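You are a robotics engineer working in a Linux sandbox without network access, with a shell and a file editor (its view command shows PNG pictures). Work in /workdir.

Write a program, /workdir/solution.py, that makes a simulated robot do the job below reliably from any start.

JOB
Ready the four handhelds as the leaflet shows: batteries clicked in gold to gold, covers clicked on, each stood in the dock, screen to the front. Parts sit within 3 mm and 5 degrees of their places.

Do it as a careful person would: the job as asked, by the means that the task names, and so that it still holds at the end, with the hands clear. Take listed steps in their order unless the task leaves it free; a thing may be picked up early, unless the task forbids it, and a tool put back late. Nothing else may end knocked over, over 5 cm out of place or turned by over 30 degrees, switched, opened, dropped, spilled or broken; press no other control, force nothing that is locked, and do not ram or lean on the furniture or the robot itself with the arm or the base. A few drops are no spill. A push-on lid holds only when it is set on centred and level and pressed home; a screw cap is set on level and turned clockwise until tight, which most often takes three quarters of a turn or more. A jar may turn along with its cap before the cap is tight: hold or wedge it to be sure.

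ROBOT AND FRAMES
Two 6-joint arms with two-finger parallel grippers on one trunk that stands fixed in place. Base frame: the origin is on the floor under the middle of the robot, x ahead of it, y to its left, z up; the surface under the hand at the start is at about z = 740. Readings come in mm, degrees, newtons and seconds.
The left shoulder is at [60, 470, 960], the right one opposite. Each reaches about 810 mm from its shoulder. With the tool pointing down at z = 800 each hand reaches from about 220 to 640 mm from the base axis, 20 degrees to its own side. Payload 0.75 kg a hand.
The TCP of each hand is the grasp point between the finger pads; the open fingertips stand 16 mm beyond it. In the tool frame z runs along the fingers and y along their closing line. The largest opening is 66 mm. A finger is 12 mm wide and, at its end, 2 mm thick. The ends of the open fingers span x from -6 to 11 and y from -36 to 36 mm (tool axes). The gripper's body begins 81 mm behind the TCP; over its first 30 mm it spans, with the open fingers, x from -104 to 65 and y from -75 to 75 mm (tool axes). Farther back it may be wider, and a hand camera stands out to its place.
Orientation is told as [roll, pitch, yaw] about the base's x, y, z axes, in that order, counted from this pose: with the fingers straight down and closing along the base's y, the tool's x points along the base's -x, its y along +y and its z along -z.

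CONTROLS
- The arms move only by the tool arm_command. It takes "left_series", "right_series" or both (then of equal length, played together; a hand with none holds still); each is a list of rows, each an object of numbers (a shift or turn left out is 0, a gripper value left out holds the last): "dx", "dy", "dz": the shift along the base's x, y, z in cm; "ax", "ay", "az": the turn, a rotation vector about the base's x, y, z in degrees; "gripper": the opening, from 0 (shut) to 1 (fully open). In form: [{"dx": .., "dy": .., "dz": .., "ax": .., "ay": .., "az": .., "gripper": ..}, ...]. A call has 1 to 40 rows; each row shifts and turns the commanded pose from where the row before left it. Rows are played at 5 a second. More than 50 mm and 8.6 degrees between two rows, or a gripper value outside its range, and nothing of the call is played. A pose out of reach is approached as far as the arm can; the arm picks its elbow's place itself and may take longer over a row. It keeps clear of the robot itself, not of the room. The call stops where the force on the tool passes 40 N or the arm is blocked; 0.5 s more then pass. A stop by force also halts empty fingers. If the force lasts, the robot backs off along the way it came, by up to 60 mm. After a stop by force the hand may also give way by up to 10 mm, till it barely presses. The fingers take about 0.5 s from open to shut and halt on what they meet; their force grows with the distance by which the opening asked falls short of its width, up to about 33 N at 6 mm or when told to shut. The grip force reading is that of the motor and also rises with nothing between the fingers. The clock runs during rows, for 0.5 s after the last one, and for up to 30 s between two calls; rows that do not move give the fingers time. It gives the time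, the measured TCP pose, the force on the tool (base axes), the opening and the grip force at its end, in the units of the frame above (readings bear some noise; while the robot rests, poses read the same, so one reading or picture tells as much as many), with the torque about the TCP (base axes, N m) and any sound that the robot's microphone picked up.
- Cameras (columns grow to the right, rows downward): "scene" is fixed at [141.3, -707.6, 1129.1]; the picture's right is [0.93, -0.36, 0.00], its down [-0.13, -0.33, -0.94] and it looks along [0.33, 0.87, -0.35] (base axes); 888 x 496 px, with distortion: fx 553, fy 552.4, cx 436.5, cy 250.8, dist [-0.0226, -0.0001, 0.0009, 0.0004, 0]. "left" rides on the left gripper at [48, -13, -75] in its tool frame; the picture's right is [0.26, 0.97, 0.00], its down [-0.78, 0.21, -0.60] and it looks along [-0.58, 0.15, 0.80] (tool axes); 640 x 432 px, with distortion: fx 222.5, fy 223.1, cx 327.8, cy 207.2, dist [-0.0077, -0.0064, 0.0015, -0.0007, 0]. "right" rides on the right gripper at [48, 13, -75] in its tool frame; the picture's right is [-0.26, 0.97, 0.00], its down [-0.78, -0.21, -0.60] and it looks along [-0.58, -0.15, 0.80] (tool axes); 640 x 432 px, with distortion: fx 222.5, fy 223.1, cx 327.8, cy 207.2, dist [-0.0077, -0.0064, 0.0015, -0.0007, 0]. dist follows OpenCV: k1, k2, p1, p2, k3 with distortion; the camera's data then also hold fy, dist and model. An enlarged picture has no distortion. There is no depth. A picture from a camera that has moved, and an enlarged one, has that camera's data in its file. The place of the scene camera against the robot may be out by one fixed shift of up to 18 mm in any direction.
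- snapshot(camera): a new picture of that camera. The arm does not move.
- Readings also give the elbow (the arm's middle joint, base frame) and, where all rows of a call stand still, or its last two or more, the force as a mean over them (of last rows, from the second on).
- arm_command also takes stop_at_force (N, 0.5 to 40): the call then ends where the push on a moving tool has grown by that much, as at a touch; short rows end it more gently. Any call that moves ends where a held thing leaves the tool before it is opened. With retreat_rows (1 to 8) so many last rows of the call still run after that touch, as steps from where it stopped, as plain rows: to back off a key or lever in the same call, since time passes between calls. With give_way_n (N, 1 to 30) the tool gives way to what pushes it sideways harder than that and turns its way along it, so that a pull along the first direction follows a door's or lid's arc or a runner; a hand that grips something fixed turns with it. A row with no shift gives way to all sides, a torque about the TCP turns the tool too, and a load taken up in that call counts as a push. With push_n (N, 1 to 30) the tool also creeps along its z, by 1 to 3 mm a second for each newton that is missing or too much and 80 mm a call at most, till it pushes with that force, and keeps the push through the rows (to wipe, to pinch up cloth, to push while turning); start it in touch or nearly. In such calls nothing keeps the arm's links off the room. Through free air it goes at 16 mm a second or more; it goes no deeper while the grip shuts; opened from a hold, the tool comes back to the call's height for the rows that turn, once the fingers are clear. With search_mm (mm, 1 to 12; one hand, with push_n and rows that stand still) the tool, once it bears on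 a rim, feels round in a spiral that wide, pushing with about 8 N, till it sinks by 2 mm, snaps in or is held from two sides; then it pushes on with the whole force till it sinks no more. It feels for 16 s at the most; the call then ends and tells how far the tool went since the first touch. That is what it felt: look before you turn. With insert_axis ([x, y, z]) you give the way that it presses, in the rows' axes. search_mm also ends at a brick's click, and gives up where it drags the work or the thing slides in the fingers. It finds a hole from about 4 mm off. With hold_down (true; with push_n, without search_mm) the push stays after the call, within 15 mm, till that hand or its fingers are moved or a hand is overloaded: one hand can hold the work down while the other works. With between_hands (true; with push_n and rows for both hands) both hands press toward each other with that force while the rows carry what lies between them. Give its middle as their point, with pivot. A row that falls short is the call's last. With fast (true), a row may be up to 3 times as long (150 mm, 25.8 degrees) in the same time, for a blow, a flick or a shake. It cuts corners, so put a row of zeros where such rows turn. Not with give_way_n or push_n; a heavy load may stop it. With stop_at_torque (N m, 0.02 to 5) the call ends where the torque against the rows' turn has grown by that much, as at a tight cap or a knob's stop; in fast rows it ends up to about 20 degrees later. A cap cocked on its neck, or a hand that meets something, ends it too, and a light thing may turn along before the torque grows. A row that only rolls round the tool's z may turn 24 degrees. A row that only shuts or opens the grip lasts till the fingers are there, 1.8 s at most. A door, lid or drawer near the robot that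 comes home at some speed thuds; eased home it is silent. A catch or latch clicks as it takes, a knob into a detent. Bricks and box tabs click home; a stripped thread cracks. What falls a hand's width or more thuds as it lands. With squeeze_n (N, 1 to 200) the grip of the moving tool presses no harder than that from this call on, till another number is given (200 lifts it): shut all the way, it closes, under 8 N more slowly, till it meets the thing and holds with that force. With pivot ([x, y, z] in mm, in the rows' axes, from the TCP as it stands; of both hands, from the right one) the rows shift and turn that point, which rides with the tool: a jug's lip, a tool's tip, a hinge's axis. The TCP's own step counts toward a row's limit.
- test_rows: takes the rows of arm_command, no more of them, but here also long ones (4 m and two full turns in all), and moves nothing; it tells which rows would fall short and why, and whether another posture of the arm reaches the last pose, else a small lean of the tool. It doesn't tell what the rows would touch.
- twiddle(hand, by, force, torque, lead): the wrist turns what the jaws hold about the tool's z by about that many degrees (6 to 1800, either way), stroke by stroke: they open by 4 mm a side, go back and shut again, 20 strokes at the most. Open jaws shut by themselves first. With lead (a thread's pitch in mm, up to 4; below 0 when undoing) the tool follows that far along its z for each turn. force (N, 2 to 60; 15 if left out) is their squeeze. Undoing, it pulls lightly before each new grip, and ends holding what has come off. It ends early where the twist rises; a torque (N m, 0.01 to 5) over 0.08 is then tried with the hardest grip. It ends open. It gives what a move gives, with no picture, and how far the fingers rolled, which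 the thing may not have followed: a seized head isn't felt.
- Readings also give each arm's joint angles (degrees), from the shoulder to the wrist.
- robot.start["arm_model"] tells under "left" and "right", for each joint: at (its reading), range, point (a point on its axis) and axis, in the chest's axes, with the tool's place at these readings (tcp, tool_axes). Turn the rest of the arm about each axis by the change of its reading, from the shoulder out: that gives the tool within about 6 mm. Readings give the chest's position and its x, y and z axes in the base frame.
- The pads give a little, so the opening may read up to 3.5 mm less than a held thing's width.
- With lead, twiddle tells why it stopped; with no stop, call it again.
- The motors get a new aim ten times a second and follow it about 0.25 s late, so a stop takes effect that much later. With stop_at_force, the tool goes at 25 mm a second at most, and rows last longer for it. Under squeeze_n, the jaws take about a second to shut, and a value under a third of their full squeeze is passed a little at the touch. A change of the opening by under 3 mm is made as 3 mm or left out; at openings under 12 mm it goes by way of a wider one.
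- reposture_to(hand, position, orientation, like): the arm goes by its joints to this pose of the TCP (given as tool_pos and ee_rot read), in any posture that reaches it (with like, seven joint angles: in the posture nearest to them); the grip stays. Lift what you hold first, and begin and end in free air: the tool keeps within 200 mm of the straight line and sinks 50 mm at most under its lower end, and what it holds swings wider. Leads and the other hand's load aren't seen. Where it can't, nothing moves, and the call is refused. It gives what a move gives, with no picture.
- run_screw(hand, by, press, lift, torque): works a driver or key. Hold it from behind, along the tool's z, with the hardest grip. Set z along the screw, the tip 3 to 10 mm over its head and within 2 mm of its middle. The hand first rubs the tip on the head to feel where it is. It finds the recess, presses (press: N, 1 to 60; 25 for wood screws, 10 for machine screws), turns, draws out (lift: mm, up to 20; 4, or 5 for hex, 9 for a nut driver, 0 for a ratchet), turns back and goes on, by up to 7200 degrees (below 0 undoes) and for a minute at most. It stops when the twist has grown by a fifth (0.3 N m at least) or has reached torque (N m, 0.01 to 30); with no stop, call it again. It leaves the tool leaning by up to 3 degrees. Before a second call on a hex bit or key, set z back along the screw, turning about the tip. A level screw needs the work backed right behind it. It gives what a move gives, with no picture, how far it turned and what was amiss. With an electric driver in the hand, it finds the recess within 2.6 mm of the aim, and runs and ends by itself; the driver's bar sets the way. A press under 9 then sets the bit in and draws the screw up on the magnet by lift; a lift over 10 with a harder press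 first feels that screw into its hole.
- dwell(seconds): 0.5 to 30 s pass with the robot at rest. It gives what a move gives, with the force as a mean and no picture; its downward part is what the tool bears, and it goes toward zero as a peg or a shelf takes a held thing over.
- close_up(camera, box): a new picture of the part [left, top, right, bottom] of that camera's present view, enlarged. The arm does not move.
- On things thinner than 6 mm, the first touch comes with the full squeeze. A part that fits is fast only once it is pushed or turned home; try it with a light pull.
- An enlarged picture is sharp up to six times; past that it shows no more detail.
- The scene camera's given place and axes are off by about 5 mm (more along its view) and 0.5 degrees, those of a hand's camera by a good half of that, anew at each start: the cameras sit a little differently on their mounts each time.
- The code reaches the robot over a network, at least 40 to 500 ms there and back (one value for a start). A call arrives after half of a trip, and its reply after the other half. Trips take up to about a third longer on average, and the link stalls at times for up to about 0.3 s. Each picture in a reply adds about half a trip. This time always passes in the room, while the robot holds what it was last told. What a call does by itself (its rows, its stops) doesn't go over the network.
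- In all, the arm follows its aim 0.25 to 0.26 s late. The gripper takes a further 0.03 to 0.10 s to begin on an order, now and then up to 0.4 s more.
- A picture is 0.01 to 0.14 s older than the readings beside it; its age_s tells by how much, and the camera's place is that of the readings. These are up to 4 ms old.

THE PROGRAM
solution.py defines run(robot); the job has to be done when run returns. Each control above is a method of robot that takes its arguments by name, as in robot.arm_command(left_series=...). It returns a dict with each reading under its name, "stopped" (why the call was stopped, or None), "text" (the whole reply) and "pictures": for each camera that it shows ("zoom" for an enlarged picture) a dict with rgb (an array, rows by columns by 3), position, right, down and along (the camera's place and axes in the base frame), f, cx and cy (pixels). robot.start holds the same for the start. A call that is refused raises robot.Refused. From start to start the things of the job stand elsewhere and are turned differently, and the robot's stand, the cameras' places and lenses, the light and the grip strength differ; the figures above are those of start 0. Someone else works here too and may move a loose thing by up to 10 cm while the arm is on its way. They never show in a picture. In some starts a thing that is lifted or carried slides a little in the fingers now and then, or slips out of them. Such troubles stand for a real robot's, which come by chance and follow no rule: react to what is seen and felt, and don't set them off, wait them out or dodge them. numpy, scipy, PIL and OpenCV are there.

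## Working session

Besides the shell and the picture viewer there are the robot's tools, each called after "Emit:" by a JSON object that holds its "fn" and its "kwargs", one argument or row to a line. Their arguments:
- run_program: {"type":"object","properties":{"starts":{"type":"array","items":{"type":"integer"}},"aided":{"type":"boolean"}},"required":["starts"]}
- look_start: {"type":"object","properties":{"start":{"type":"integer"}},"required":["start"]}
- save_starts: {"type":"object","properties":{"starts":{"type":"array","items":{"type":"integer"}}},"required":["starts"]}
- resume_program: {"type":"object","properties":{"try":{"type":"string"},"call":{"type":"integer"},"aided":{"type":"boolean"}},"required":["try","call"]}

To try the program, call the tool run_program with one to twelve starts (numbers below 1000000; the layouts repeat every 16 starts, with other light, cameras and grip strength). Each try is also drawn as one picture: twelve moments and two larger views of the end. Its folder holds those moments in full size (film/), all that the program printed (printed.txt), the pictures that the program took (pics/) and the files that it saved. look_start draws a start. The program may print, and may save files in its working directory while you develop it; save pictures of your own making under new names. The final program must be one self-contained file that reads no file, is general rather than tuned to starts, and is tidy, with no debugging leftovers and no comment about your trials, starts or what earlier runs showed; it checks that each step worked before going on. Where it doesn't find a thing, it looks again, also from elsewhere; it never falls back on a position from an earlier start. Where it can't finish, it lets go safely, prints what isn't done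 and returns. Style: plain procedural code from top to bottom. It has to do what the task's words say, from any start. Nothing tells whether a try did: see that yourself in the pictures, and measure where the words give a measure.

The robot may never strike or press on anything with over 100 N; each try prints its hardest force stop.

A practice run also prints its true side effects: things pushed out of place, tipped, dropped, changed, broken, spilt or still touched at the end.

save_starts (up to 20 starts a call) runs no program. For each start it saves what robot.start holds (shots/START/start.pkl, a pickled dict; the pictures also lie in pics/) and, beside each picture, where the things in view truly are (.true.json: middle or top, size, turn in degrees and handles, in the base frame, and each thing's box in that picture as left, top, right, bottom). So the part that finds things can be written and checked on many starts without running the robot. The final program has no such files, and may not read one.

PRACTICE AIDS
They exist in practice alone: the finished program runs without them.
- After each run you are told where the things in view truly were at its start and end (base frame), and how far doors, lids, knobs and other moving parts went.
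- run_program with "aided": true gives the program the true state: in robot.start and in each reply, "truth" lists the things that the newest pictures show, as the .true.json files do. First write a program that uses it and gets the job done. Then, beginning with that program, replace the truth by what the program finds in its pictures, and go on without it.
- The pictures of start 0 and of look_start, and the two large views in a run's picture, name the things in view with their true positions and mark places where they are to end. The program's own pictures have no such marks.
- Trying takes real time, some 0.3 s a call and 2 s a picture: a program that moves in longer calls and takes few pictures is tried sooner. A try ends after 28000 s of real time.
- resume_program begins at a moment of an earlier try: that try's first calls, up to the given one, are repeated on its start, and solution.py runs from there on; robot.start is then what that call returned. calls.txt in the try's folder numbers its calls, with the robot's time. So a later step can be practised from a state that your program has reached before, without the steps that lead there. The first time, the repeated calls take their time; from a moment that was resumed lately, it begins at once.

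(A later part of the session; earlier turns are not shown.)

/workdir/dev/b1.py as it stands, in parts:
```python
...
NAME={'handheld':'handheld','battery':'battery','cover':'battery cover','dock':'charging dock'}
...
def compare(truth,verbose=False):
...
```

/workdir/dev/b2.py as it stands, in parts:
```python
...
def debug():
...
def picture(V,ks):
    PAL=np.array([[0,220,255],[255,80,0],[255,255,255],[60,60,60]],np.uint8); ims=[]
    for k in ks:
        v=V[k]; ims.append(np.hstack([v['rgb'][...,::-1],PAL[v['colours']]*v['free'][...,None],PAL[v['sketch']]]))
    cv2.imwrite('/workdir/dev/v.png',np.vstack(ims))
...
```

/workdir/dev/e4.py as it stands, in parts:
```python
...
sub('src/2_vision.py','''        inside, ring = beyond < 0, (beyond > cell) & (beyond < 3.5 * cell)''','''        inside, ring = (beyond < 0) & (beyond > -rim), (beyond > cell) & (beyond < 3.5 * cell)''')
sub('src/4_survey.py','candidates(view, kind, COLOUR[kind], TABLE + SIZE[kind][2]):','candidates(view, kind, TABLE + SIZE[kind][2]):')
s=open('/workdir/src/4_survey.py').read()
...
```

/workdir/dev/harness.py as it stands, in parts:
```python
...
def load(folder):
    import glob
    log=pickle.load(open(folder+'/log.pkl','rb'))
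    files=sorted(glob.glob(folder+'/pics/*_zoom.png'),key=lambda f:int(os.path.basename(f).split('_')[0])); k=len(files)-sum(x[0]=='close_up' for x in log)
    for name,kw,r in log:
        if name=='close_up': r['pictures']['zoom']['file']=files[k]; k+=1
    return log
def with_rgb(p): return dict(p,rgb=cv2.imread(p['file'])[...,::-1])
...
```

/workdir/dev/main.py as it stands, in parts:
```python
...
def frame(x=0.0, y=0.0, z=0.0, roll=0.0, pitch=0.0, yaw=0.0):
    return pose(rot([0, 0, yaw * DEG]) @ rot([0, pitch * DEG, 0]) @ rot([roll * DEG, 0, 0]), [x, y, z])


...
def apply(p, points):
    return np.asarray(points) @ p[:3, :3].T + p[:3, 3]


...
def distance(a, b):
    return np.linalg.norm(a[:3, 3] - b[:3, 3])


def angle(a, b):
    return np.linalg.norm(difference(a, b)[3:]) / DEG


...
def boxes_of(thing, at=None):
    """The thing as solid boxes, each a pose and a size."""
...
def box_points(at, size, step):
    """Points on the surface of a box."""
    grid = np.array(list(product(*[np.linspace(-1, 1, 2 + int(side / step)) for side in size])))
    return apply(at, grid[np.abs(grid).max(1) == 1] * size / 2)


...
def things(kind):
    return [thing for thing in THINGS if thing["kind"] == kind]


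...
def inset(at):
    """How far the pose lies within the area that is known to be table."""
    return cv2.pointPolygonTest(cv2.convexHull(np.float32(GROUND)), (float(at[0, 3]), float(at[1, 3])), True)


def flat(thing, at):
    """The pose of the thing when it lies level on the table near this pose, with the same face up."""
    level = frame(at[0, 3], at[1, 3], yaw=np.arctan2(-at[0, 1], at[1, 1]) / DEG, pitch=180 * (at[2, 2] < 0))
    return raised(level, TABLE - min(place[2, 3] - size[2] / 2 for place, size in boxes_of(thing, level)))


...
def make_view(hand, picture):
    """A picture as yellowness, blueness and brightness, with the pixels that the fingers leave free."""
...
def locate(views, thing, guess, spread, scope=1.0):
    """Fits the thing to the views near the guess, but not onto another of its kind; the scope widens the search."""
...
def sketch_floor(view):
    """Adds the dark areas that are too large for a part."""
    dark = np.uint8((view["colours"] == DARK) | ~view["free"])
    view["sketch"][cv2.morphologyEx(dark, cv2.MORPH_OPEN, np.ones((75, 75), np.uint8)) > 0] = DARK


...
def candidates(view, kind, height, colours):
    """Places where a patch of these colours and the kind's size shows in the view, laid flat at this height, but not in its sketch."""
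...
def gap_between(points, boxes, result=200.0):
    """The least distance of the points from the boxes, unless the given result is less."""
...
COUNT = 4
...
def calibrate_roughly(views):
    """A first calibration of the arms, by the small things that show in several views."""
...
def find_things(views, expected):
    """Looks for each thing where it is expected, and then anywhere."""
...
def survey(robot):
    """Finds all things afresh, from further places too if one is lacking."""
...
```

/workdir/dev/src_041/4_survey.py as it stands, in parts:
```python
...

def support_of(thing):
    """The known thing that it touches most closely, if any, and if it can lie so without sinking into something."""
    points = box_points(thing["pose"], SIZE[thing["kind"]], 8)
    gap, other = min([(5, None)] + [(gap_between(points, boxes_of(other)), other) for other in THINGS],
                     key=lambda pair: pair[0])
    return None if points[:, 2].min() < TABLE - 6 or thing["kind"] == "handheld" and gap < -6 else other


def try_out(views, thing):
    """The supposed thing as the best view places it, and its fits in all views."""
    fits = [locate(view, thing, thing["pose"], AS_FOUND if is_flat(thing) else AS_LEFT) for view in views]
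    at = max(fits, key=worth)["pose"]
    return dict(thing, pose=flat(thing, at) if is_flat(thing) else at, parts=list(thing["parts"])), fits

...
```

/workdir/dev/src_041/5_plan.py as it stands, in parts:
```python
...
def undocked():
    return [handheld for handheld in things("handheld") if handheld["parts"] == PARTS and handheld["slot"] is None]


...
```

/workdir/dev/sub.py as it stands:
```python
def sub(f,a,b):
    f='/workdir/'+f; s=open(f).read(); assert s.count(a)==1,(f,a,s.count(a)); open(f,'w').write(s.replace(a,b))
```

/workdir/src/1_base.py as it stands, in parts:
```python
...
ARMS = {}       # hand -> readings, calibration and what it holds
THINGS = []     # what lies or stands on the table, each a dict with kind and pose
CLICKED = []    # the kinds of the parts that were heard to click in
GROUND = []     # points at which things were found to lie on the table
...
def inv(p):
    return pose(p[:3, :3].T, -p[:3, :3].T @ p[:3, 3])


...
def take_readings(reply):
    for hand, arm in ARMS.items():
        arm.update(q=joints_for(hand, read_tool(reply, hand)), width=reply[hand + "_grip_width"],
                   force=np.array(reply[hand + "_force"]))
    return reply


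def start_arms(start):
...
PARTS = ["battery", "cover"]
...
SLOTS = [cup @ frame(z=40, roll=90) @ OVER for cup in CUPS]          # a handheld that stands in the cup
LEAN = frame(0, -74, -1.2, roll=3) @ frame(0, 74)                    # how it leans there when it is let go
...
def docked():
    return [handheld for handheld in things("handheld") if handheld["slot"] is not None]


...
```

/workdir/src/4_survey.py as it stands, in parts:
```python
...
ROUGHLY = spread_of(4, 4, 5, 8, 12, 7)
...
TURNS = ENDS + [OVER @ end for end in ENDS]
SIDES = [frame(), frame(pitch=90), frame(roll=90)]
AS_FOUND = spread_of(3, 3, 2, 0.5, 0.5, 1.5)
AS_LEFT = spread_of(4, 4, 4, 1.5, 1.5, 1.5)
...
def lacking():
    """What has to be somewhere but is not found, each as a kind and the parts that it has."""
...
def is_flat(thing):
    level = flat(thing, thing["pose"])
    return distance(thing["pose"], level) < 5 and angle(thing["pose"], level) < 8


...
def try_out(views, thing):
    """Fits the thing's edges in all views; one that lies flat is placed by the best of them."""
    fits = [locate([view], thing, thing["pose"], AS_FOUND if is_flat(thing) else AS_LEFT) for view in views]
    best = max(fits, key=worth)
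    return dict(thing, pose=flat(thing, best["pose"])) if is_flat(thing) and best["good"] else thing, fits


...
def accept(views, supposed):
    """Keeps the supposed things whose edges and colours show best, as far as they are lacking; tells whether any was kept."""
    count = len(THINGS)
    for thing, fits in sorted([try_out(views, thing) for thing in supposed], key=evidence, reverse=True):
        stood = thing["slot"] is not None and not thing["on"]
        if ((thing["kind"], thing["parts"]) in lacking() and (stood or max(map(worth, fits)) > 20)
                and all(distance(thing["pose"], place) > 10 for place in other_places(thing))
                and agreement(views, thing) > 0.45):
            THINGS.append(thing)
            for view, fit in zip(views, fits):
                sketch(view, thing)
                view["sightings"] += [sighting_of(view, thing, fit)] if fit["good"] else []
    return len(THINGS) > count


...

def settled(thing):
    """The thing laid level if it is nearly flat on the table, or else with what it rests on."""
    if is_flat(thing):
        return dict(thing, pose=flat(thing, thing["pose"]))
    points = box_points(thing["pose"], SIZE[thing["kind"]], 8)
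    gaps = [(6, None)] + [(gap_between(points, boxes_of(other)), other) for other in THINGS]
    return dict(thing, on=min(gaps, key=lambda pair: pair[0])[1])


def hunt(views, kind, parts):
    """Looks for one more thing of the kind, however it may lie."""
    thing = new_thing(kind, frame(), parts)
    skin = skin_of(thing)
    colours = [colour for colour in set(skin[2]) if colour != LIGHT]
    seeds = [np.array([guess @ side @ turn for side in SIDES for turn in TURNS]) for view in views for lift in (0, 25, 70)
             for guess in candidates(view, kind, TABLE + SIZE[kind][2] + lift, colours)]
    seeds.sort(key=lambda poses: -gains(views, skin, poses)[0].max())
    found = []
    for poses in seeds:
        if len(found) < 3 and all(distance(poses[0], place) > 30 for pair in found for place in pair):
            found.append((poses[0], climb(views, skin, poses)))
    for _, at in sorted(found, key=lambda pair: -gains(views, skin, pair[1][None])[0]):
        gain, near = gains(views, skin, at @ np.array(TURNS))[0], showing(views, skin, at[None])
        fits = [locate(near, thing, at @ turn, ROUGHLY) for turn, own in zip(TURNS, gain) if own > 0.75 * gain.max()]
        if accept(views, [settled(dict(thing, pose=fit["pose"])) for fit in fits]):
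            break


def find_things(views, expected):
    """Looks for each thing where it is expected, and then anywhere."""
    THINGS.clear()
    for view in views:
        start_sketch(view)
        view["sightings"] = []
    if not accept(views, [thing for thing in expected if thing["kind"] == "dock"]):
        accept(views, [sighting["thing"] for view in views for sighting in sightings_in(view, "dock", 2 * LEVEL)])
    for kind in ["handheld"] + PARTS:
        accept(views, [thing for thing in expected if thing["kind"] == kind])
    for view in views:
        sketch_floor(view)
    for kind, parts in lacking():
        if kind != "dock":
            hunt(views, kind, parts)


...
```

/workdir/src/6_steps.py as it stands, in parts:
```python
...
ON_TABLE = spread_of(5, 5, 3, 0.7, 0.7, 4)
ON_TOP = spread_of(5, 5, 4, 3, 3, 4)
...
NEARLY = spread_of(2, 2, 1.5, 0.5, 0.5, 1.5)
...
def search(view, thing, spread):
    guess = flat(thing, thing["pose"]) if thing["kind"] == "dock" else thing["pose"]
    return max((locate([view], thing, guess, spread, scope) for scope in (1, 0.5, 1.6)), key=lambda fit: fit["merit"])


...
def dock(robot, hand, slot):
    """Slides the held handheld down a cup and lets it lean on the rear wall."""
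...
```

```bash
cd /workdir && ls dev runs | head -120; cat dev/b1.py dev/b2.py dev/harness.py dev/drop.sh dev/res.sh dev/wrap_drop.py
```

```text
dev:
__pycache__
a1.py
a2.py
a3.py
a4.py
a5.py
agr.py
b1.py
b2.py
b3.py
body.py
body2.py
build.py
c1.py
c2.py
c3.py
c4.py
d1.py
d2.py
drop.sh
e1.py
e2.py
e3.py
e4.py
entry.py
exp.py
f1.py
f2.py
f3.py
fb.py
fb2.py
fc.py
fitstat.py
g1.py
g10.py
g2.py
g3.py
g4.py
g5.py
g6.py
g7.py
g8.py
g9.py
harness.py
j1.py
j2.py
j3.py
j4.py
j5.py
j6.py
j7.py
k0.py
k1.py
kin.py
layouts.pkl
main.py
main_032.py
main_038.py
mont.py
p1.py
p2.py
p2a.txt
p2b.txt
p3.py
p4.py
p5.py
r104.pkl
r104.py
r104b.py
r104c.py
res.sh
rp.py
s1.py
s2.py
s3.py
s4.py
s5.py
seg.sh
shape.py
sheet.py
src_028
src_032
src_037
src_038
src_041
stats.py
steps.pkl
sub.py
t1.py
tr.sh
truecal.pkl
v.png
v0.png
v1.py
v2.py
v206.png
v207.png
v3.py
va.png
vis0.py
wrap_dock.py
wrap_drop.py
wrap_full.py
wrap_parts.py
wrap_res.py

runs:
002_start0
003_start1
004_start1
005_start1
005_start4
005_start7
005_start8
006_start2
006_start27
006_start9
007_start2
008_start2
"""benchmark of later surveys against the truth: b1.py folder[:n,n,...]"""
from harness import *
import glob,re
NAME={'handheld':'handheld','battery':'battery','cover':'battery cover','dock':'charging dock'}
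LOGS={}
def views_and_truth(folder,n):
    if folder not in LOGS: LOGS.clear(); LOGS[folder]=load(folder)
    log=LOGS[folder]; A,T=pickle.load(open(folder+'/state%d.pkl'%n,'rb')); M.ARMS.clear(); M.ARMS.update(A); M.THINGS[:]=T
    M.CLICKED[:]=[p for t in T for p in t['parts']]
    ground(folder[len('/workdir/'):]); out=[]; last=None; truth={}
    for i,(name,kw,r) in enumerate(log):
        if 'left_tool_pos' in r: last=r
        if i>n and name=='close_up':
            if kw['box']!=M.SURVEY_BOX or len(out)==28 or out and i-out[-1]['call']>9:
                if out: break
                continue
            M.take_readings(last); p=with_rgb(r['pictures']['zoom']); v=M.make_view(kw['camera'],p); v['rgb']=p['rgb']; v['call']=i; out.append(v)
            for x in r.get('truth') or []: truth[(x['name'],tuple(np.round(np.array(x['centre'])/3)))]=x
    return out,list(truth.values())
def compare(truth,verbose=False):
    bad=[]
    for t in M.THINGS:
        c=[x for x in truth if x['name']==NAME[t['kind']]]
        if not c: continue
        x=min(c,key=lambda x:np.linalg.norm(np.array(x['centre'])-t['pose'][:3,3])); d=t['pose'][:3,3]-x['centre']
        tilt=np.degrees(np.arccos(np.clip(t['pose'][2,2],-1,1))); yaw=np.degrees(np.arctan2(-t['pose'][0,1],t['pose'][1,1]))
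        if t['kind']=='dock': d[2]=0
        wrong=np.linalg.norm(d[:2])>13 or abs(d[2])>4 or abs(tilt-x['tilt'])>8
        if wrong or verbose or not M.is_flat(t) and t['slot'] is None or tilt>150: bad.append('    %s %s%s on=%s %s d%s tilt %.0f/%s true %s yaw %.0f/%s'%('WRONG' if wrong else 'ok',t['kind'],len(t['parts']),t['on'] and t['on']['kind'],show(t['pose']),d,tilt,x['tilt'],x['centre'],yaw,x['yaw']))
    return bad
def expected(): return [t for t in M.THINGS if M.is_flat(t) or t['slot'] is not None]
if __name__=='__main__':
  for a in sys.argv[1:]:
    f,*ns=a.split(':'); folder='/workdir/runs/'+f
    ns=[int(x) for x in ns[0].split(',')] if ns else [int(re.search(r'@(\d+)',l).group(1)) for l in open(folder+'/trace.txt') if l.startswith('survey')][1:14]
    for n in ns:
        V,truth=views_and_truth(folder,n); E=expected()
        if os.environ.get('BLIND'): E=[t for t in E if t['kind']=='dock' or t['slot'] is not None]
        t0=time.process_time(); M.find_things(V[:14],E); print(f,n,len(V),'%.0fs'%(time.process_time()-t0),M.lacking(),flush=True)
        if M.lacking() and len(V)>14: M.find_things(V,E); print('   second',M.lacking())
        for l in compare(truth): print(l,flush=True)
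from b1 import *
def debug():
    c0=M.climb; a0=M.accept
    def climb(views,skin,poses):
        t0=time.process_time(); r=c0(views,skin,poses); g,c=M.gains(views,skin,r[None]); print('  climb',len(skin[0]),poses[0][:3,3],'->',show(r),'gain %.0f agr %.2f'%(g[0]*1e5,g[0]/(c[0]+1e-9)),'%.1fs'%(time.process_time()-t0)); return r
    def accept(views,sup):
        if sys._getframe(1).f_code.co_name=='hunt' or os.environ.get('ALL'):
            for t in sup:
                t2,f=M.try_out(views,t); print('     try',t['kind'],show(t2['pose']),'worth %.0f sum %.0f agr %.2f'%(max(map(M.worth,f)),M.evidence((t2,f)),M.agreement(views,t2)))
        return a0(views,sup)
    M.climb=climb; M.accept=accept
def picture(V,ks):
    PAL=np.array([[0,220,255],[255,80,0],[255,255,255],[60,60,60]],np.uint8); ims=[]
    for k in ks:
        v=V[k]; ims.append(np.hstack([v['rgb'][...,::-1],PAL[v['colours']]*v['free'][...,None],PAL[v['sketch']]]))
    cv2.imwrite('/workdir/dev/v.png',np.vstack(ims))
if __name__=='__main__':
    debug(); f,n=sys.argv[1].split(':'); V,truth=views_and_truth('/workdir/runs/'+f,int(n)); E=expected()
    M.find_things(V[:14],E); print(M.lacking()); print('\n'.join(compare(truth)))
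    print([(x['name'],x['centre'],x['tilt']) for x in truth if x['name'] in ('battery','battery cover')])
    if sys.argv[2:]: picture(V,map(int,sys.argv[2:]))
"""development harness: logs calls, checkpoints state"""
import sys,pickle,copy,time,os,traceback
sys.path.insert(0,'/workdir/dev')
import numpy as np, cv2
import main as M
np.set_printoptions(precision=1,suppress=True,linewidth=220)
class Logged:
    def __init__(s,robot,n=0):
        s.robot=robot; s.start=robot.start; s.Refused=robot.Refused; s.log=[('start',{},strip(robot.start))]; s.n=n; s.truth=robot.start.get('truth'); s.last=robot.start; s.truths=[]
    def __getattr__(s,name):
        def call(**kw):
            r=getattr(s.robot,name)(**kw); s.n+=1; s.log.append((name,kw,dict(strip(r),aims={h:a.get('aim') for h,a in M.ARMS.items()})))
            if r.get('truth'): s.truth=r['truth']; s.truths.append((s.n,s.truth))
            if 'left_tool_pos' in r: s.last=r
            extra=[l for l in r['text'].split('\n') if not l.startswith(('stops so far','stopped in','time','left_','right_','chest','left joints','right joints'))]
            if name!='close_up' and (extra or r.get('stopped')): print('   >>',s.n,r.get('stopped'),extra)
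            return r
        return call
    def save(s): pickle.dump(s.log,open('log.pkl','wb'))
def strip(r):
    r=dict(r); r['pictures']={k:{a:b for a,b in p.items() if a!='rgb'} for k,p in (r.get('pictures') or {}).items()}; return r
def load(folder):
    import glob
    log=pickle.load(open(folder+'/log.pkl','rb'))
    files=sorted(glob.glob(folder+'/pics/*_zoom.png'),key=lambda f:int(os.path.basename(f).split('_')[0])); k=len(files)-sum(x[0]=='close_up' for x in log)
    for name,kw,r in log:
        if name=='close_up': r['pictures']['zoom']['file']=files[k]; k+=1
    return log
def with_rgb(p): return dict(p,rgb=cv2.imread(p['file'])[...,::-1])
def draw(view,thing,at,img,col=(0,255,0),boxes=None,scale=1):
    model,own=M.model_of(thing,M.apply(M.inv(at),view["camera"][:3,3])[2]<0)
    i,p,o=M.facing_edges(view,model,at,(boxes or [])+[(at@a,s) for a,s in own]); px=M.project(view,p)
    for (u,v),f in zip(px,M.lookup(view['free'],px)):
        if f: cv2.circle(img,(int(((u+.5)*scale-.5)*8),int(((v+.5)*scale-.5)*8)),8,col,-1,cv2.LINE_AA,3)
def rpy(T):
    from scipy.spatial.transform import Rotation
    return Rotation.from_matrix(T[:3,:3]).as_euler('xyz',degrees=True)
def show(T): return '%s %s'%(T[:3,3],rpy(T))

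# ---- tracing
OUT=None; ROBOT=None; FITS=[]
def say(*a):
    import builtins; builtins.print(*a,file=OUT,flush=True)
    if str(a[0]).startswith('Looking'): MISHAPS.append('%d:%s'%(ROBOT.n,a[0][30:]))
MISHAPS=[]
def true_of(thing):
    NAME={'handheld':'handheld','battery':'battery','cover':'battery cover','dock':'charging dock'}
    c=[x for n,tr in ROBOT.truths[::-1][:14] for x in tr if x['name']==NAME[thing['kind']] and np.linalg.norm(np.array(x['centre'])-thing['pose'][:3,3])<40][:1]
    if not c: return ''
    c=min(c,key=lambda x:np.linalg.norm(np.array(x['centre'])-thing['pose'][:3,3])); return 'true %s yaw %s tilt %s'%(c['centre'],c['yaw'],c['tilt'])
def trace(robot):
    global OUT,ROBOT
    OUT=open('trace.txt','w'); ROBOT=robot; M.print=say; globals()['print']=say
    see0=M.see; look0=M.look
    def look(robot,hand,box):
        v=look0(robot,hand,box); v['n']=sum(x[0]=='close_up' for x in robot.log)-1; v['call']=robot.n; return v
    M.look=look
    def see(view,thing,spread,*a,**k):
        g=thing['pose']; last=[]; loc0=M.locate
        snap=copy.deepcopy((M.ARMS,M.THINGS,thing))
        def loc(*a,**k): f=loc0(*a,**k); last.append(f); return f
        M.locate=loc
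        try: ok=see0(view,thing,spread,*a,**k)
        finally: M.locate=loc0
        last=[max(last[i:i+3],key=lambda f:(f['merit'],f['count'])) for i in range(0,len(last),3)]
        d=M.inv(g)@last[-1]['pose']
        say('  see #%d'%view['call'],thing['kind'],thing['parts'],' '.join('%d/%.2f'%(f['count'],f['share']) for f in last),'moved',show(d),'at',show(thing['pose']),true_of(thing))
        FITS.append(dict(view={k:v for k,v in view.items() if k not in('image','free','sightings')},snap=snap,spread=spread,pose=last[-1]['pose'],ok=ok)); return ok
    M.see=see
    app0=M.approach
    def app(robot,hand,goal,back,gaps,*a,**k):
        r=app0(robot,hand,goal,back,gaps,*a,**k); say('  approach @%d'%robot.n,gaps,r,M.difference(M.tool_now(hand),M.shifted(goal,back*gaps))/np.repeat([1,M.DEG],3),'F',M.ARMS[hand]['force']); LAST[0]=goal; return r
    M.approach=app
    LAST=[np.eye(4)]; press0=M.press
    def press(robot,hand,back,force):
        press0(robot,hand,back,force); say('  press @%d'%robot.n,force,M.tool_now(hand)[:3,3]-LAST[0][:3,3],'F',M.ARMS[hand]['force'],M.ARMS[hand]['clicked'])
    M.press=press
    find0=M.find_things
    def find(*a):
        t0=time.process_time(); find0(*a); say('found in %.0fs'%(time.process_time()-t0),M.lacking())
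        for t in M.THINGS: say('   ',t['kind'],t['parts'],t['slot'],bool(t['on']),show(t['pose']),true_of(t))
    M.find_things=find
    st0=M.stands_at
    def st(h,place,*a):
        r=st0(h,place,*a); say('  stands',r,show(M.inv(M.things('dock')[0]['pose']@place)@h['pose'])); return r
    M.stands_at=st
    for name in ('move_part','move_handheld','pick','fit_part','drag','turn_over','hand_over','dock','withdraw','survey','set_down'):
        if hasattr(M,name): wrap(name)
def wrap(name):
    f=getattr(M,name)
    def g(robot,*a,**k):
        say('%s @%d t=%.0f'%(name,robot.n,robot.last['time']),*[x if isinstance(x,str) else x['kind']+str(x['pose'][:3,3]) if isinstance(x,dict) else show(x) if np.shape(x)==(4,4) else '' for x in a])
        if name in('move_part','move_handheld','withdraw','drag','turn_over','survey'): pickle.dump((M.ARMS,M.THINGS),open('state%d.pkl'%robot.n,'wb')); pickle.dump(M.GROUND,open('ground.pkl','wb'))
        return f(robot,*a,**k)
    setattr(M,name,g)
def restore(robot,folder,n):
    A,T=pickle.load(open('/workdir/%s/state%d.pkl'%(folder,n),'rb')); M.ARMS.update(A); M.THINGS[:]=T; robot.n=n; ground(folder); M.CLICKED[:]=[p for t in T for p in t['parts']]
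    if 'left_tool_pos' not in robot.last: robot.last=dict(robot.last,time=0)
def ground(folder):
    f='/workdir/%s/ground.pkl'%folder
    if os.path.exists(f): M.GROUND[:]=pickle.load(open(f,'rb'))
    else: M.GROUND[:]=[p[:2] for t in pickle.load(open('/workdir/%s/state34.pkl'%folder,'rb'))[1] for p in M.box_points(*M.boxes_of(t)[0],1000)]
def finish(robot):
    robot.save(); pickle.dump(FITS,open('fits.pkl','wb'))
def restore_fit(robot,folder,call):
    F=[f for f in pickle.load(open('/workdir/runs/%s/fits.pkl'%folder,'rb')) if f['view']['call']==call][-1]
    A,T,thing=F['snap']; M.ARMS.update(A); M.THINGS[:]=T; thing['pose']=F['pose']; robot.n=call
    if 'left_tool_pos' not in robot.last: robot.last=dict(robot.last,time=0)
#!/bin/bash
sed "s/PB/$1/; s/PC/$2/; s/PH/$3/; s/NMOST/$4/; s/SEED/${5:-0}/" /workdir/dev/wrap_drop.py > /workdir/solution.py
#!/bin/bash
sed "s/FFF/$1/; s/NNN/$2/; s/SSS/${3:-True}/" /workdir/dev/wrap_res.py > /workdir/solution.py
import sys; sys.path.insert(0,'/workdir/dev')
from harness import *
import harness as H
P={'battery':PB,'cover':PC,'handheld':PH}; MOST=NMOST
def run(robot):
    robot=Logged(robot); trace(robot); M.ROUNDS=40
    rng=np.random.default_rng(int(abs(robot.start['left_tool_pos'][0]*1000+robot.start['right_tool_pos'][1]*77))+SEED)
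    travel0=M.travel; pick0=M.pick; fresh=[False]; drops=[0]
    def pick(*a): pick0(*a); fresh[0]=True
    def travel(robot,hand,goal):
        arm=M.ARMS[hand]; first=fresh[0] and arm['held']; fresh[0]=False
        if not(first and drops[0]<MOST and rng.random()<P[arm['held']['kind']]): return travel0(robot,hand,goal)
        aims=[arm['aim']]+[np.clip(M.aim_for(hand,q),M.JOINT_MIN,M.JOINT_MAX) for q in M.route(hand,goal)]
        rows=[row for a,b in zip(aims,aims[1:]) for row in M.rows_between(hand,a,b,45)]
        k=int(rng.integers(1,min(len(rows),17)+1))-1; rows=rows[:k+2]; rows[k]['gripper']=min(1,(arm['width']+12)/66)
        drops[0]+=1; kind=arm['held']['kind']; M.play(robot,hand,rows); M.set_grip(robot,hand,0)
        say('DROP',kind,'row',k,'at',M.tool_now(hand)[:3,3])
        for h in M.ARMS: M.ARMS[h].update(adrift=True)
        arm['aim']=M.aim_for(hand,arm['q'])
        raise M.Mishap('dropped '+kind)
    M.travel=travel; M.pick=pick
    try: M.run(robot); print('docked',len(M.docked()),'calls',robot.n,'drops',drops[0],'mishaps',[m for m in H.MISHAPS if 'dropped' not in m])
    except Exception: say(traceback.format_exc()); print('failed',robot.n)
    finally: finish(robot)
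```

```bash
cd /workdir && cat dev/sub.py dev/build.py dev/wrap_res.py dev/wrap_full.py; for d in runs/0[23]*; do [ -f $d/log.pkl ] && echo -n "$(basename $d) "; done; echo; ls runs | tail -20; cat dev/s3.py | head -40
```

```text
def sub(f,a,b):
    f='/workdir/'+f; s=open(f).read(); assert s.count(a)==1,(f,a,s.count(a)); open(f,'w').write(s.replace(a,b))
import glob
src=''.join(open(f).read() for f in sorted(glob.glob('/workdir/src/[0-9]_*.py'))).rstrip()+'\n'
open('/workdir/dev/main.py','w').write(src); print(len(src.split('\n')),'lines')
import sys; sys.path.insert(0,'/workdir/dev')
from harness import *
import harness as H
FOLDER,N,SKIP='runs/FFF',NNN,SSS
def run(robot):
    robot=Logged(robot); trace(robot); restore(robot,FOLDER,N)
    M.start_arms=lambda s:None
    def once(name):
        f=getattr(M,name)
        def g(*a): setattr(M,name,f)
        setattr(M,name,g)
    if SKIP: once('withdraw'); once('survey')
    try: M.run(robot); print('docked',len(M.docked()),'calls',robot.n,'mishaps',H.MISHAPS)
    except Exception: say(traceback.format_exc()); print('failed',robot.n)
    finally: finish(robot)
import sys; sys.path.insert(0,'/workdir/dev')
from harness import *
import harness as H
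def run(robot):
    robot=Logged(robot); trace(robot)
    try: M.run(robot); print('docked',len(M.docked()),'calls',robot.n,'mishaps',H.MISHAPS)
    except Exception: say(traceback.format_exc()); print('failed',robot.n)
    finally: finish(robot)
021_start1 021_start4 021_start5 021_start9 023_start4 027_start2 027_start4 027_start5 027_start7 028_start1 028_start11 028_start14 028_start15 028_start3 028_start6 029_start1 030_start1 031_start1 032_start0 032_start10 032_start12 032_start13 032_start8 032_start9 033_start12 034_start12 035_start12 036_start12 037_start16 037_start18 037_start20 037_start21 037_start28 037_start29 
037_start18
037_start20
037_start21
037_start28
037_start29
038_start102
038_start103
038_start104
038_start107
038_start110
038_start111
038_start97
038_start99
040_start104
041_start193
041_start195
041_start198
041_start200
041_start203
041_start208
from s2 import *
for a in sys.argv[1:]:
    folder,n,*base=a.split(':'); V=views_after('/workdir/runs/'+folder,int(n),int(base[0]) if base else 0)
    known=M.things('handheld'); expected=list(M.THINGS); stage=max([0]+[len(h['parts'])+1 for h in known])
    if os.environ.get('BLIND'): expected=[t for t in expected if t['kind']=='dock' or t['slot'] is not None]
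    t0=time.process_time(); M.find_things(V,expected,stage); M.recall(known); print(a,len(V),'%.0fs'%(time.process_time()-t0),[M.lacking(k) for k in M.COUNT])
    for t in M.THINGS: print('   ',t['kind'],len(t['parts']),t['slot'],bool(t['on']),show(t['pose']))
```

```bash
cd /workdir && cat > /tmp/e.py <<'EOF'
import sys; sys.path.insert(0,'/workdir/dev')
from sub import sub
f='src/4_survey.py'
sub(f,'''        stood = thing["slot"] is not None and not thing["on"]
        if ((thing["kind"], thing["parts"]) in lacking() and (stood or max(map(worth, fits)) > 20)
''','''        if ((thing["kind"], thing["parts"]) in lacking() and (thing["slot"] is not None or max(map(worth, fits)) > 20)
''')
sub(f,'''def settled(thing):
    """The thing laid level if it is nearly flat on the table, or else with what it rests on."""
    if is_flat(thing):
        return dict(thing, pose=flat(thing, thing["pose"]))
    points = box_points(thing["pose"], SIZE[thing["kind"]], 8)
    gaps = [(6, None)] + [(gap_between(points, boxes_of(other)), other) for other in THINGS]
    return dict(thing, on=min(gaps, key=lambda pair: pair[0])[1])
''','''def support_of(thing):
    """What the thing lies or leans on, unless that is the table alone."""
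    points = box_points(thing["pose"], SIZE[thing["kind"]], 8)
    gaps = [(gap_between(points, boxes_of(other)), other) for other in THINGS if other is not thing]
    return None if is_flat(thing) else min([(6, None)] + gaps, key=lambda pair: pair[0])[1]


def stands_at(handheld, place, height=0.0):
    """Whether the handheld is at this place of the dock, or up to so much above it."""
    place = things("dock")[0]["pose"] @ place
    above = np.clip(apply(inv(place), handheld["pose"][:3, 3])[1], 0, height)
    return distance(handheld["pose"], place @ frame(0, above)) < 5 and angle(handheld["pose"], place) < 6
''')
sub(f,'''    seeds = [np.array([guess @ side @ turn for side in SIDES for turn in TURNS]) for view in views for lift in (0, 25, 70)
             for guess in candidates(view, kind, TABLE + SIZE[kind][2] + lift, colours)]
''','''    guesses = [guess for view in views for lift in (0, 25, 70)
               for guess in candidates(view, kind, TABLE + SIZE[kind][2] + lift, colours)]
    guesses += [base["pose"] @ slot @ LEAN for base in things("dock") for slot in SLOTS if parts == PARTS]
    seeds = [np.array([guess @ side @ turn for side in SIDES for turn in TURNS])
             for guess in guesses if not GROUND or inset(guess) > -110]
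''')
sub(f,'''        fits = [locate(near, thing, at @ turn, ROUGHLY) for turn, own in zip(TURNS, gain) if own > 0.75 * gain.max()]
        if accept(views, [settled(dict(thing, pose=fit["pose"])) for fit in fits]):
            break
''','''        ways = [dict(thing, pose=locate(near, thing, at @ turn, ROUGHLY)["pose"])
                for turn, own in zip(TURNS, gain) if own > 0.75 * gain.max()]
        if accept(views, [dict(way, on=support_of(way)) for way in ways]):
            break
''')
sub(f,'''    fits = [locate([view], thing, thing["pose"], AS_FOUND if is_flat(thing) else AS_LEFT) for view in views]
    best = max(fits, key=worth)
    return dict(thing, pose=flat(thing, best["pose"])) if is_flat(thing) and best["good"] else thing, fits
''','''    if not is_flat(thing):
        return thing, [locate([view], thing, thing["pose"], AS_LEFT) for view in views]
    fits = [locate([view], thing, flat(thing, thing["pose"]), AS_FOUND) for view in views]
    return dict(thing, pose=flat(thing, max(fits, key=worth)["pose"])), fits
''')
sub(f,'''    """Looks for each thing where it is expected, and then anywhere."""''','''    """Looks for each thing where it is expected, and then anywhere. One that is found may account for what hid another."""''')
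sub(f,'''    for kind in ["handheld"] + PARTS:
        accept(views, [thing for thing in expected if thing["kind"] == kind])
    for view in views:
        sketch_floor(view)
    for kind, parts in lacking():
        if kind != "dock":
            hunt(views, kind, parts)
''','''    count = None
    while lacking() and count != len(THINGS):
        for kind in ["handheld"] + PARTS:
            accept(views, [thing for thing in expected if thing["kind"] == kind])
        if count == len(THINGS):
            break
        for view in views:
            sketch_floor(view)
        count = len(THINGS)
        for kind, parts in lacking():
            if kind != "dock":
                hunt(views, kind, parts)
''')
EOF
echo; grep -n "sketch_floor\|stands_at" src/*.py
```

```text
src/2_vision.py:203:def sketch_floor(view):
src/4_survey.py:193:        sketch_floor(view)
src/6_steps.py:208:def stands_at(handheld, place, height=0.0):
src/6_steps.py:231:        if stands_at(handheld, place, 4):
src/6_steps.py:240:    if not (see(view, base, STANDING) and see(view, handheld, AS_LEFT) and stands_at(handheld, SLOTS[slot] @ LEAN)):
```

```bash
cd /workdir && python3 - <<'EOF'
s=open('/tmp/e.py').read()
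i=s.index("''','''    count = None")
s=s[:i]+"""''','''    for _ in range(2):
        for kind in ["handheld"] + PARTS:
            accept(views, [thing for thing in expected if thing["kind"] == kind])
        for view in views:
            sketch_floor(view)
        for kind, parts in lacking():
            if kind != "dock":
                hunt(views, kind, parts)
        if not lacking():
            break
    for thing in THINGS:
        thing["on"] = support_of(thing)
    for handheld, _, slot in product(undocked(), things("dock"), range(len(SLOTS))):
        if stands_at(handheld, SLOTS[slot] @ LEAN):
            handheld["slot"] = slot
''')
g='src/6_steps.py'
sub(g,'''def stands_at(handheld, place, height=0.0):
    \"\"\"Whether the handheld is at this place of the dock, or up to so much above it.\"\"\"
    place = things("dock")[0]["pose"] @ place
    above = np.clip(apply(inv(place), handheld["pose"][:3, 3])[1], 0, height)
    return distance(handheld["pose"], place @ frame(0, above)) < 5 and angle(handheld["pose"], place) < 6


''','')
sub(g,'''    handheld.update(slot=slot, on=base)
''','')
sub(g,'''    handheld["on"] = None


def move_handheld''','''    handheld["slot"] = slot


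def move_handheld''')
sub(g,'''    standing = sum(not handheld["on"] for handheld in docked())
    if standing < COUNT:
        print(f"Not done: {COUNT - standing} of the handhelds do not stand in the dock.")''','''    if len(docked()) < COUNT:
        print(f"Not done: {COUNT - len(docked())} of the handhelds do not stand in the dock.")''')
sub(g,'''((ON_TOP if thing["on"] else ON_TABLE, 22), (NEARLY, 0))''','''((ON_TABLE if is_flat(thing) else ON_TOP, 22), (NEARLY, 0))''')
sub('src/5_plan.py','''def undocked():
    return [handheld for handheld in things("handheld") if handheld["parts"] == PARTS and handheld["slot"] is None]


''','')
sub('src/1_base.py','''def slot_pose(slot):''','''def undocked():
    return [handheld for handheld in things("handheld") if handheld["parts"] == PARTS and handheld["slot"] is None]


def slot_pose(slot):''')
"""
exec(s)
EOF
python3 dev/build.py
cat > dev/b4.py <<'EOF'
"""benchmark of first surveys against the truth: b4.py folder ..."""
from b1 import *
for f in sys.argv[1:]:
    folder='/workdir/runs/'+f; log=load(folder); M.ARMS.clear(); M.THINGS.clear(); M.GROUND.clear(); M.CLICKED.clear()
    M.start_arms(log[0][2]); V=[]; truth={}; last=None
    for i,(name,kw,r) in enumerate(log):
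        if 'left_tool_pos' in r: last=r
        if name=='close_up':
            if kw['box']!=M.SURVEY_BOX: break
            M.take_readings(last); p=with_rgb(r['pictures']['zoom']); V.append(M.make_view(kw['camera'],p))
            for x in r.get('truth') or []: truth[(x['name'],tuple(np.round(np.array(x['centre'])/3)))]=x
    chunks=[V[:14],V[14:28]]; used=[]
    def take(robot,poses): used.append(1); return chunks.pop(0)
    M.take_views=take; hunts=[]; h0=getattr(M,'hunt0',M.hunt); M.hunt0=h0
    def hunt(v,k,p): hunts.append(k); return h0(v,k,p)
    M.hunt=hunt
    t0=time.process_time(); M.survey(None); truth=list(truth.values())
    old=pickle.load(open(folder+'/state%d.pkl'%min(n for n in [int(re.search(r'(\d+)\.pkl',x).group(1)) for x in glob.glob(folder+'/state*.pkl')] if n>0),'rb'))[1]
    d=[];a=[]
    for t in M.THINGS:
        o=min([x for x in old if x['kind']==t['kind']],key=lambda x:M.distance(x['pose'],t['pose'])); d.append(M.distance(o['pose'],t['pose'])); an=M.angle(o['pose'],t['pose']); a.append(min(an,abs(180-an)) if t['kind']=='cover' else an)
    print(f,len(V),len(used),'%.0fs'%(time.process_time()-t0),M.lacking(),hunts,'vs old: %.1f mm %.1f deg'%(max(d),max(a)),flush=True)
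    for l in compare(truth): print(l,flush=True)
EOF
cd dev; (python3 b4.py 027_start2 027_start4 027_start5 027_start7 028_start1 028_start11 028_start14 028_start15 028_start3 028_start6 041_start193 041_start195 041_start198 > /tmp/o1.txt 2>&1 &  python3 b4.py 032_start0 032_start10 032_start12 032_start13 032_start8 032_start9 037_start16 037_start18 037_start20 037_start21 037_start28 037_start29 041_start200 041_start203 041_start208 > /tmp/o2.txt 2>&1; wait); cat /tmp/o1.txt /tmp/o2.txt
```

```text
1768 lines
027_start2 14 1 25s [] [] vs old: 1.1 mm 0.1 deg
027_start4 14 1 24s [] [] vs old: 1.2 mm 0.1 deg
027_start5 14 1 26s [] [] vs old: 0.7 mm 0.2 deg
027_start7 14 1 36s [] ['cover'] vs old: 136.0 mm 0.2 deg
    WRONG cover0 on=None [ 567.9 -259.2  746.2] [-180.     0.   -96.6] d[ 7.9 -4.2  0.2] tilt 180/0 true [560.0, -255.0, 746.0] yaw 83/-96.0
028_start1 14 1 25s [] [] vs old: 0.4 mm 0.2 deg
028_start11 14 1 27s [] [] vs old: 0.7 mm 0.1 deg
028_start14 14 1 28s [] [] vs old: 1.2 mm 0.1 deg
028_start15 14 1 25s [] [] vs old: 0.3 mm 0.1 deg
028_start3 14 1 25s [] [] vs old: 1.0 mm 0.1 deg
028_start6 14 2 105s [('battery', [])] ['battery', 'battery', 'battery', 'battery'] vs old: 0.6 mm 0.1 deg
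041_start193 14 1 27s [] [] vs old: 0.4 mm 0.2 deg
041_start195 14 1 28s [] [] vs old: 0.8 mm 0.2 deg
041_start198 14 1 27s [] [] vs old: 0.3 mm 0.5 deg
032_start0 14 1 24s [] [] vs old: 1.4 mm 1.4 deg
032_start10 14 1 27s [] [] vs old: 0.8 mm 0.8 deg
032_start12 14 2 119s [('cover', [])] ['battery', 'cover', 'cover', 'battery', 'cover', 'cover'] vs old: 1.1 mm 0.6 deg
    WRONG handheld0 on=None [445.1 268.1 750. ] [  0.    0.  -80.9] d[13.1 -1.9  0. ] tilt 0/0 true [432.0, 270.0, 750.0] yaw -81/-80.0
    WRONG battery0 on=None [477.1 608.8 747. ] [ 0.   0.  71.3] d[17.1  0.8  0. ] tilt 0/0 true [460.0, 608.0, 747.0] yaw 71/71.0
    WRONG battery0 on=None [573.8 414.2 747. ] [ 0.   0.  23.1] d[15.8 -2.8  0. ] tilt 0/0 true [558.0, 417.0, 747.0] yaw 23/23.0
    WRONG battery0 on=None [376.9 590.4 747. ] [ 0.   0.  49.7] d[16.9  1.4  0. ] tilt 0/0 true [360.0, 589.0, 747.0] yaw 50/50.0
    WRONG battery0 on=None [691.3 339.  747. ] [   0.     0.  -107.6] d[16.3 -5.   0. ] tilt 0/0 true [675.0, 344.0, 747.0] yaw -108/-107.0
032_start13 14 1 27s [] [] vs old: 0.6 mm 0.2 deg
032_start8 14 1 27s [] [] vs old: 0.5 mm 0.1 deg
032_start9 14 1 24s [] [] vs old: 1.4 mm 0.2 deg
037_start16 14 1 35s [] ['cover'] vs old: 0.4 mm 0.2 deg
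    WRONG cover0 on=None [ 602.1 -193.2  746.2] [180.    0.   87.8] d[ 4.1 -3.2  0.2] tilt 180/0 true [598.0, -190.0, 746.0] yaw -92/-91.0
037_start18 14 1 28s [] [] vs old: 0.5 mm 0.1 deg
037_start20 14 2 43s [('dock', [])] [] vs old: 0.7 mm 0.2 deg
037_start21 14 1 29s [] [] vs old: 0.4 mm 0.2 deg
037_start28 14 1 41s [] ['cover'] vs old: 2.0 mm 0.4 deg
    WRONG dock0 on=None [654.9  96.8 749. ] [   0.     0.  -102.5] d[11.9 -5.2  0. ] tilt 0/0 true [643.0, 102.0, 771.0] yaw -103/-102.0
    WRONG handheld0 on=None [445.9 268.8 750. ] [  0.    0.  -80.8] d[13.9 -1.2  0. ] tilt 0/0 true [432.0, 270.0, 750.0] yaw -81/-80.0
    WRONG battery0 on=None [477.9 609.8 747. ] [ 0.   0.  71.2] d[17.9  1.8  0. ] tilt 0/0 true [460.0, 608.0, 747.0] yaw 71/71.0
    WRONG battery0 on=None [691.2 340.3 747. ] [   0.     0.  -108.1] d[16.2 -3.7  0. ] tilt 0/0 true [675.0, 344.0, 747.0] yaw -108/-107.0
    WRONG battery0 on=None [377.3 591.4 747. ] [ 0.  0. 50.] d[17.3  2.4  0. ] tilt 0/0 true [360.0, 589.0, 747.0] yaw 50/50.0
    WRONG battery0 on=None [574.7 415.2 747. ] [ 0.   0.  23.2] d[16.7 -1.8  0. ] tilt 0/0 true [558.0, 417.0, 747.0] yaw 23/23.0
    WRONG cover0 on=None [ 630.8 -284.   746.2] [180.    0.  -66.8] d[ 8.8 -8.   0.2] tilt 180/0 true [622.0, -276.0, 746.0] yaw 113/-66.0
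037_start29 14 1 28s [] [] vs old: 0.5 mm 0.7 deg
041_start200 14 1 28s [] [] vs old: 0.7 mm 0.1 deg
041_start203 14 1 27s [] [] vs old: 0.8 mm 0.1 deg
041_start208 14 1 39s [] ['battery'] vs old: 0.4 mm 1.5 deg
```

```bash
cd /workdir/dev && cat > b5.py <<'EOF'
"""debug of a first survey: b5.py folder [views]"""
from b2 import *
f=sys.argv[1]
folder='/workdir/runs/'+f; log=load(folder)
M.start_arms(log[0][2]); V=[]; truth={}; last=None
for i,(name,kw,r) in enumerate(log):
    if 'left_tool_pos' in r: last=r
    if name=='close_up':
        if kw['box']!=M.SURVEY_BOX: break
        M.take_readings(last); p=with_rgb(r['pictures']['zoom']); V.append(M.make_view(kw['camera'],p)); V[-1]['rgb']=p['rgb']
        for x in r.get('truth') or []: truth[(x['name'],tuple(np.round(np.array(x['centre'])/3)))]=x
M.calibrate_roughly(V[:14]); print([(t['kind'],t['pose'][:2,3].round()) for t in M.THINGS])
os.environ['ALL']='1'; debug()
M.find_things(V[:14],[dict(t,pose=t['pose']@e) for t in M.THINGS for e in M.ENDS]); print(M.lacking())
print([(x['name'],x['centre'],x['yaw']) for x in truth.values() if x['name'] in NAME.values()])
if sys.argv[2:]: picture(V,map(int,sys.argv[2:]))
pickle.dump((M.ARMS,M.THINGS,V),open('/tmp/%s.pkl'%f,'wb'))
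EOF
(python3 b5.py 037_start20 > /tmp/o1.txt & python3 b5.py 028_start6 > /tmp/o2.txt; wait); grep -v "try \(handheld\|battery\|cover\)" /tmp/o1.txt | head -30; grep -v "try \(handheld\|dock\|cover\)" /tmp/o2.txt | head -50
```

```text
[('handheld', array([291., 216.])), ('handheld', array([ 280., -105.])), ('handheld', array([290.,  39.])), ('handheld', array([277., 123.])), ('cover', array([ 396., -365.])), ('cover', array([ 389., -285.])), ('cover', array([ 272., -211.])), ('cover', array([ 414., -188.])), ('battery', array([285., 329.])), ('battery', array([244., 511.])), ('battery', array([463., 436.])), ('battery', array([512., 313.]))]
[('dock', [])]
[('charging dock', [507.0, 63.0, 771.0], -77.0), ('handheld', [291.0, 213.0, 750.0], -91.0), ('handheld', [277.0, 121.0, 750.0], -83.0), ('handheld', [291.0, 37.0, 750.0], -88.0), ('handheld', [281.0, -106.0, 750.0], -86.0), ('battery', [285.0, 326.0, 747.0], -128.0), ('battery cover', [273.0, -211.0, 746.0], -87.0), ('battery', [463.0, 433.0, 747.0], -112.0), ('battery cover', [397.0, -365.0, 746.0], -116.0), ('battery', [512.0, 310.0, 747.0], 67.0), ('battery cover', [414.0, -188.0, 746.0], -113.0), ('battery', [244.0, 508.0, 747.0], 144.0), ('battery cover', [389.0, -285.0, 746.0], -90.0)]
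[('handheld', array([327., 204.])), ('handheld', array([302.,  56.])), ('cover', array([ 375., -221.])), ('cover', array([ 310., -327.])), ('cover', array([ 281., -228.])), ('handheld', array([ 344., -114.])), ('cover', array([ 476., -212.])), ('handheld', array([345., -36.])), ('battery', array([418., 500.])), ('battery', array([367., 330.])), ('battery', array([254., 328.])), ('battery', array([632., 302.]))]
     try battery [416.9 499.7 747. ] [  0.    0.  -74.6] worth 73 sum 173 agr 0.79
     try battery [419.5 499.8 747. ] [  0.    0.  105.5] worth 0 sum 0 agr 0.45
     try battery [365.9 329.4 747. ] [   0.     0.  -179.7] worth 61 sum 299 agr 0.75
     try battery [368.4 329.2 747. ] [0.  0.  0.4] worth 0 sum 0 agr 0.29
     try battery [253.6 327.7 747. ] [ 0.   0.  13.5] worth 82 sum 215 agr 0.87
     try battery [253.6 327.7 747. ] [   0.     0.  -166.3] worth 0 sum 0 agr 0.46
     try battery [632.9 302.4 747. ] [ 0.   0.  84.1] worth 56 sum 153 agr 0.41
     try battery [632.2 302.4 747. ] [  0.    0.  -96.1] worth 0 sum 0 agr 0.27
  climb 428 [ 764.  -488.   819.3] -> [ 786.8 -483.1  807.3] [172.   22.6 138.3] gain 345 agr 0.75 2.7s
  climb 428 [632.  304.  749.3] -> [630.7 305.2 749.3] [-1.4 -5.4 86.6] gain 128 agr 0.47 2.5s
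  climb 428 [ 764.  -448.   819.3] -> [ 778.8 -479.4  814.6] [-132.2   61.9 -168.7] gain 336 agr 0.79 2.7s
     try battery [ 791.  -485.9  806.5] [-173.4    6.2  149.3] worth 0 sum 0 agr 0.84
     try battery [ 787.8 -485.6  808.6] [165.2 -17.  -28.4] worth 0 sum 0 agr 0.81
     try battery [ 782.3 -483.4  807.1] [-116.9   50.4 -168.9] worth 0 sum 0 agr 0.83
     try battery [ 781.5 -482.5  807.8] [112.2 -50.4  13.8] worth 0 sum 0 agr 0.79
     try battery [631.3 302.7 747. ] [ 0.   0.  84.4] worth 58 sum 153 agr 0.43
     try battery [419.  499.6 747. ] [  0.    0.  -74.5] worth 0 sum 0 agr -0.03
     try battery [419.5 499.8 747. ] [  0.    0.  105.5] worth 0 sum 0 agr -0.77
     try battery [368.1 329.6 747. ] [   0.    0. -180.] worth 0 sum 0 agr -0.27
     try battery [368.4 329.2 747. ] [0.  0.  0.4] worth 0 sum 0 agr -0.53
     try battery [253.6 327.7 747. ] [ 0.   0.  13.5] worth 0 sum 0 agr -0.13
     try battery [253.6 327.7 747. ] [   0.     0.  -166.3] worth 0 sum 0 agr -0.92
     try battery [632.9 302.4 747. ] [ 0.   0.  84.1] worth 56 sum 153 agr 0.41
     try battery [632.2 302.4 747. ] [  0.    0.  -96.1] worth 0 sum 0 agr 0.27
  climb 428 [ 764.  -488.   819.3] -> [ 786.8 -483.1  807.3] [172.   22.6 138.3] gain 345 agr 0.75 2.7s
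  climb 428 [632.  304.  749.3] -> [630.7 305.2 749.3] [-1.4 -5.4 86.6] gain 128 agr 0.47 3.0s
  climb 428 [ 764.  -448.   819.3] -> [ 778.8 -479.4  814.6] [-132.2   61.9 -168.7] gain 336 agr 0.79 3.1s
     try battery [ 791.  -485.9  806.5] [-173.4    6.2  149.3] worth 0 sum 0 agr 0.84
     try battery [ 787.8 -485.6  808.6] [165.2 -17.  -28.4] worth 0 sum 0 agr 0.81
     try battery [ 782.3 -483.4  807.1] [-116.9   50.4 -168.9] worth 0 sum 0 agr 0.83
     try battery [ 781.5 -482.5  807.8] [112.2 -50.4  13.8] worth 0 sum 0 agr 0.79
     try battery [631.3 302.7 747. ] [ 0.   0.  84.4] worth 58 sum 153 agr 0.43
[('battery', [])]
[('charging dock', [544.0, 43.0, 771.0], -103.0), ('handheld', [329.0, 202.0, 750.0], -112.0), ('handheld', [305.0, 56.0, 750.0], -89.0), ('handheld', [348.0, -35.0, 750.0], -91.0), ('handheld', [346.0, -112.0, 750.0], -91.0), ('battery', [256.0, 326.0, 747.0], 13.0), ('battery cover', [283.0, -225.0, 746.0], 94.0), ('battery', [421.0, 497.0, 747.0], -75.0), ('battery cover', [312.0, -324.0, 746.0], -75.0), ('battery', [633.0, 302.0, 747.0], 84.0), ('battery cover', [377.0, -218.0, 746.0], -94.0), ('battery', [369.0, 329.0, 747.0], -180.0), ('battery cover', [478.0, -209.0, 746.0], -56.0)]
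```

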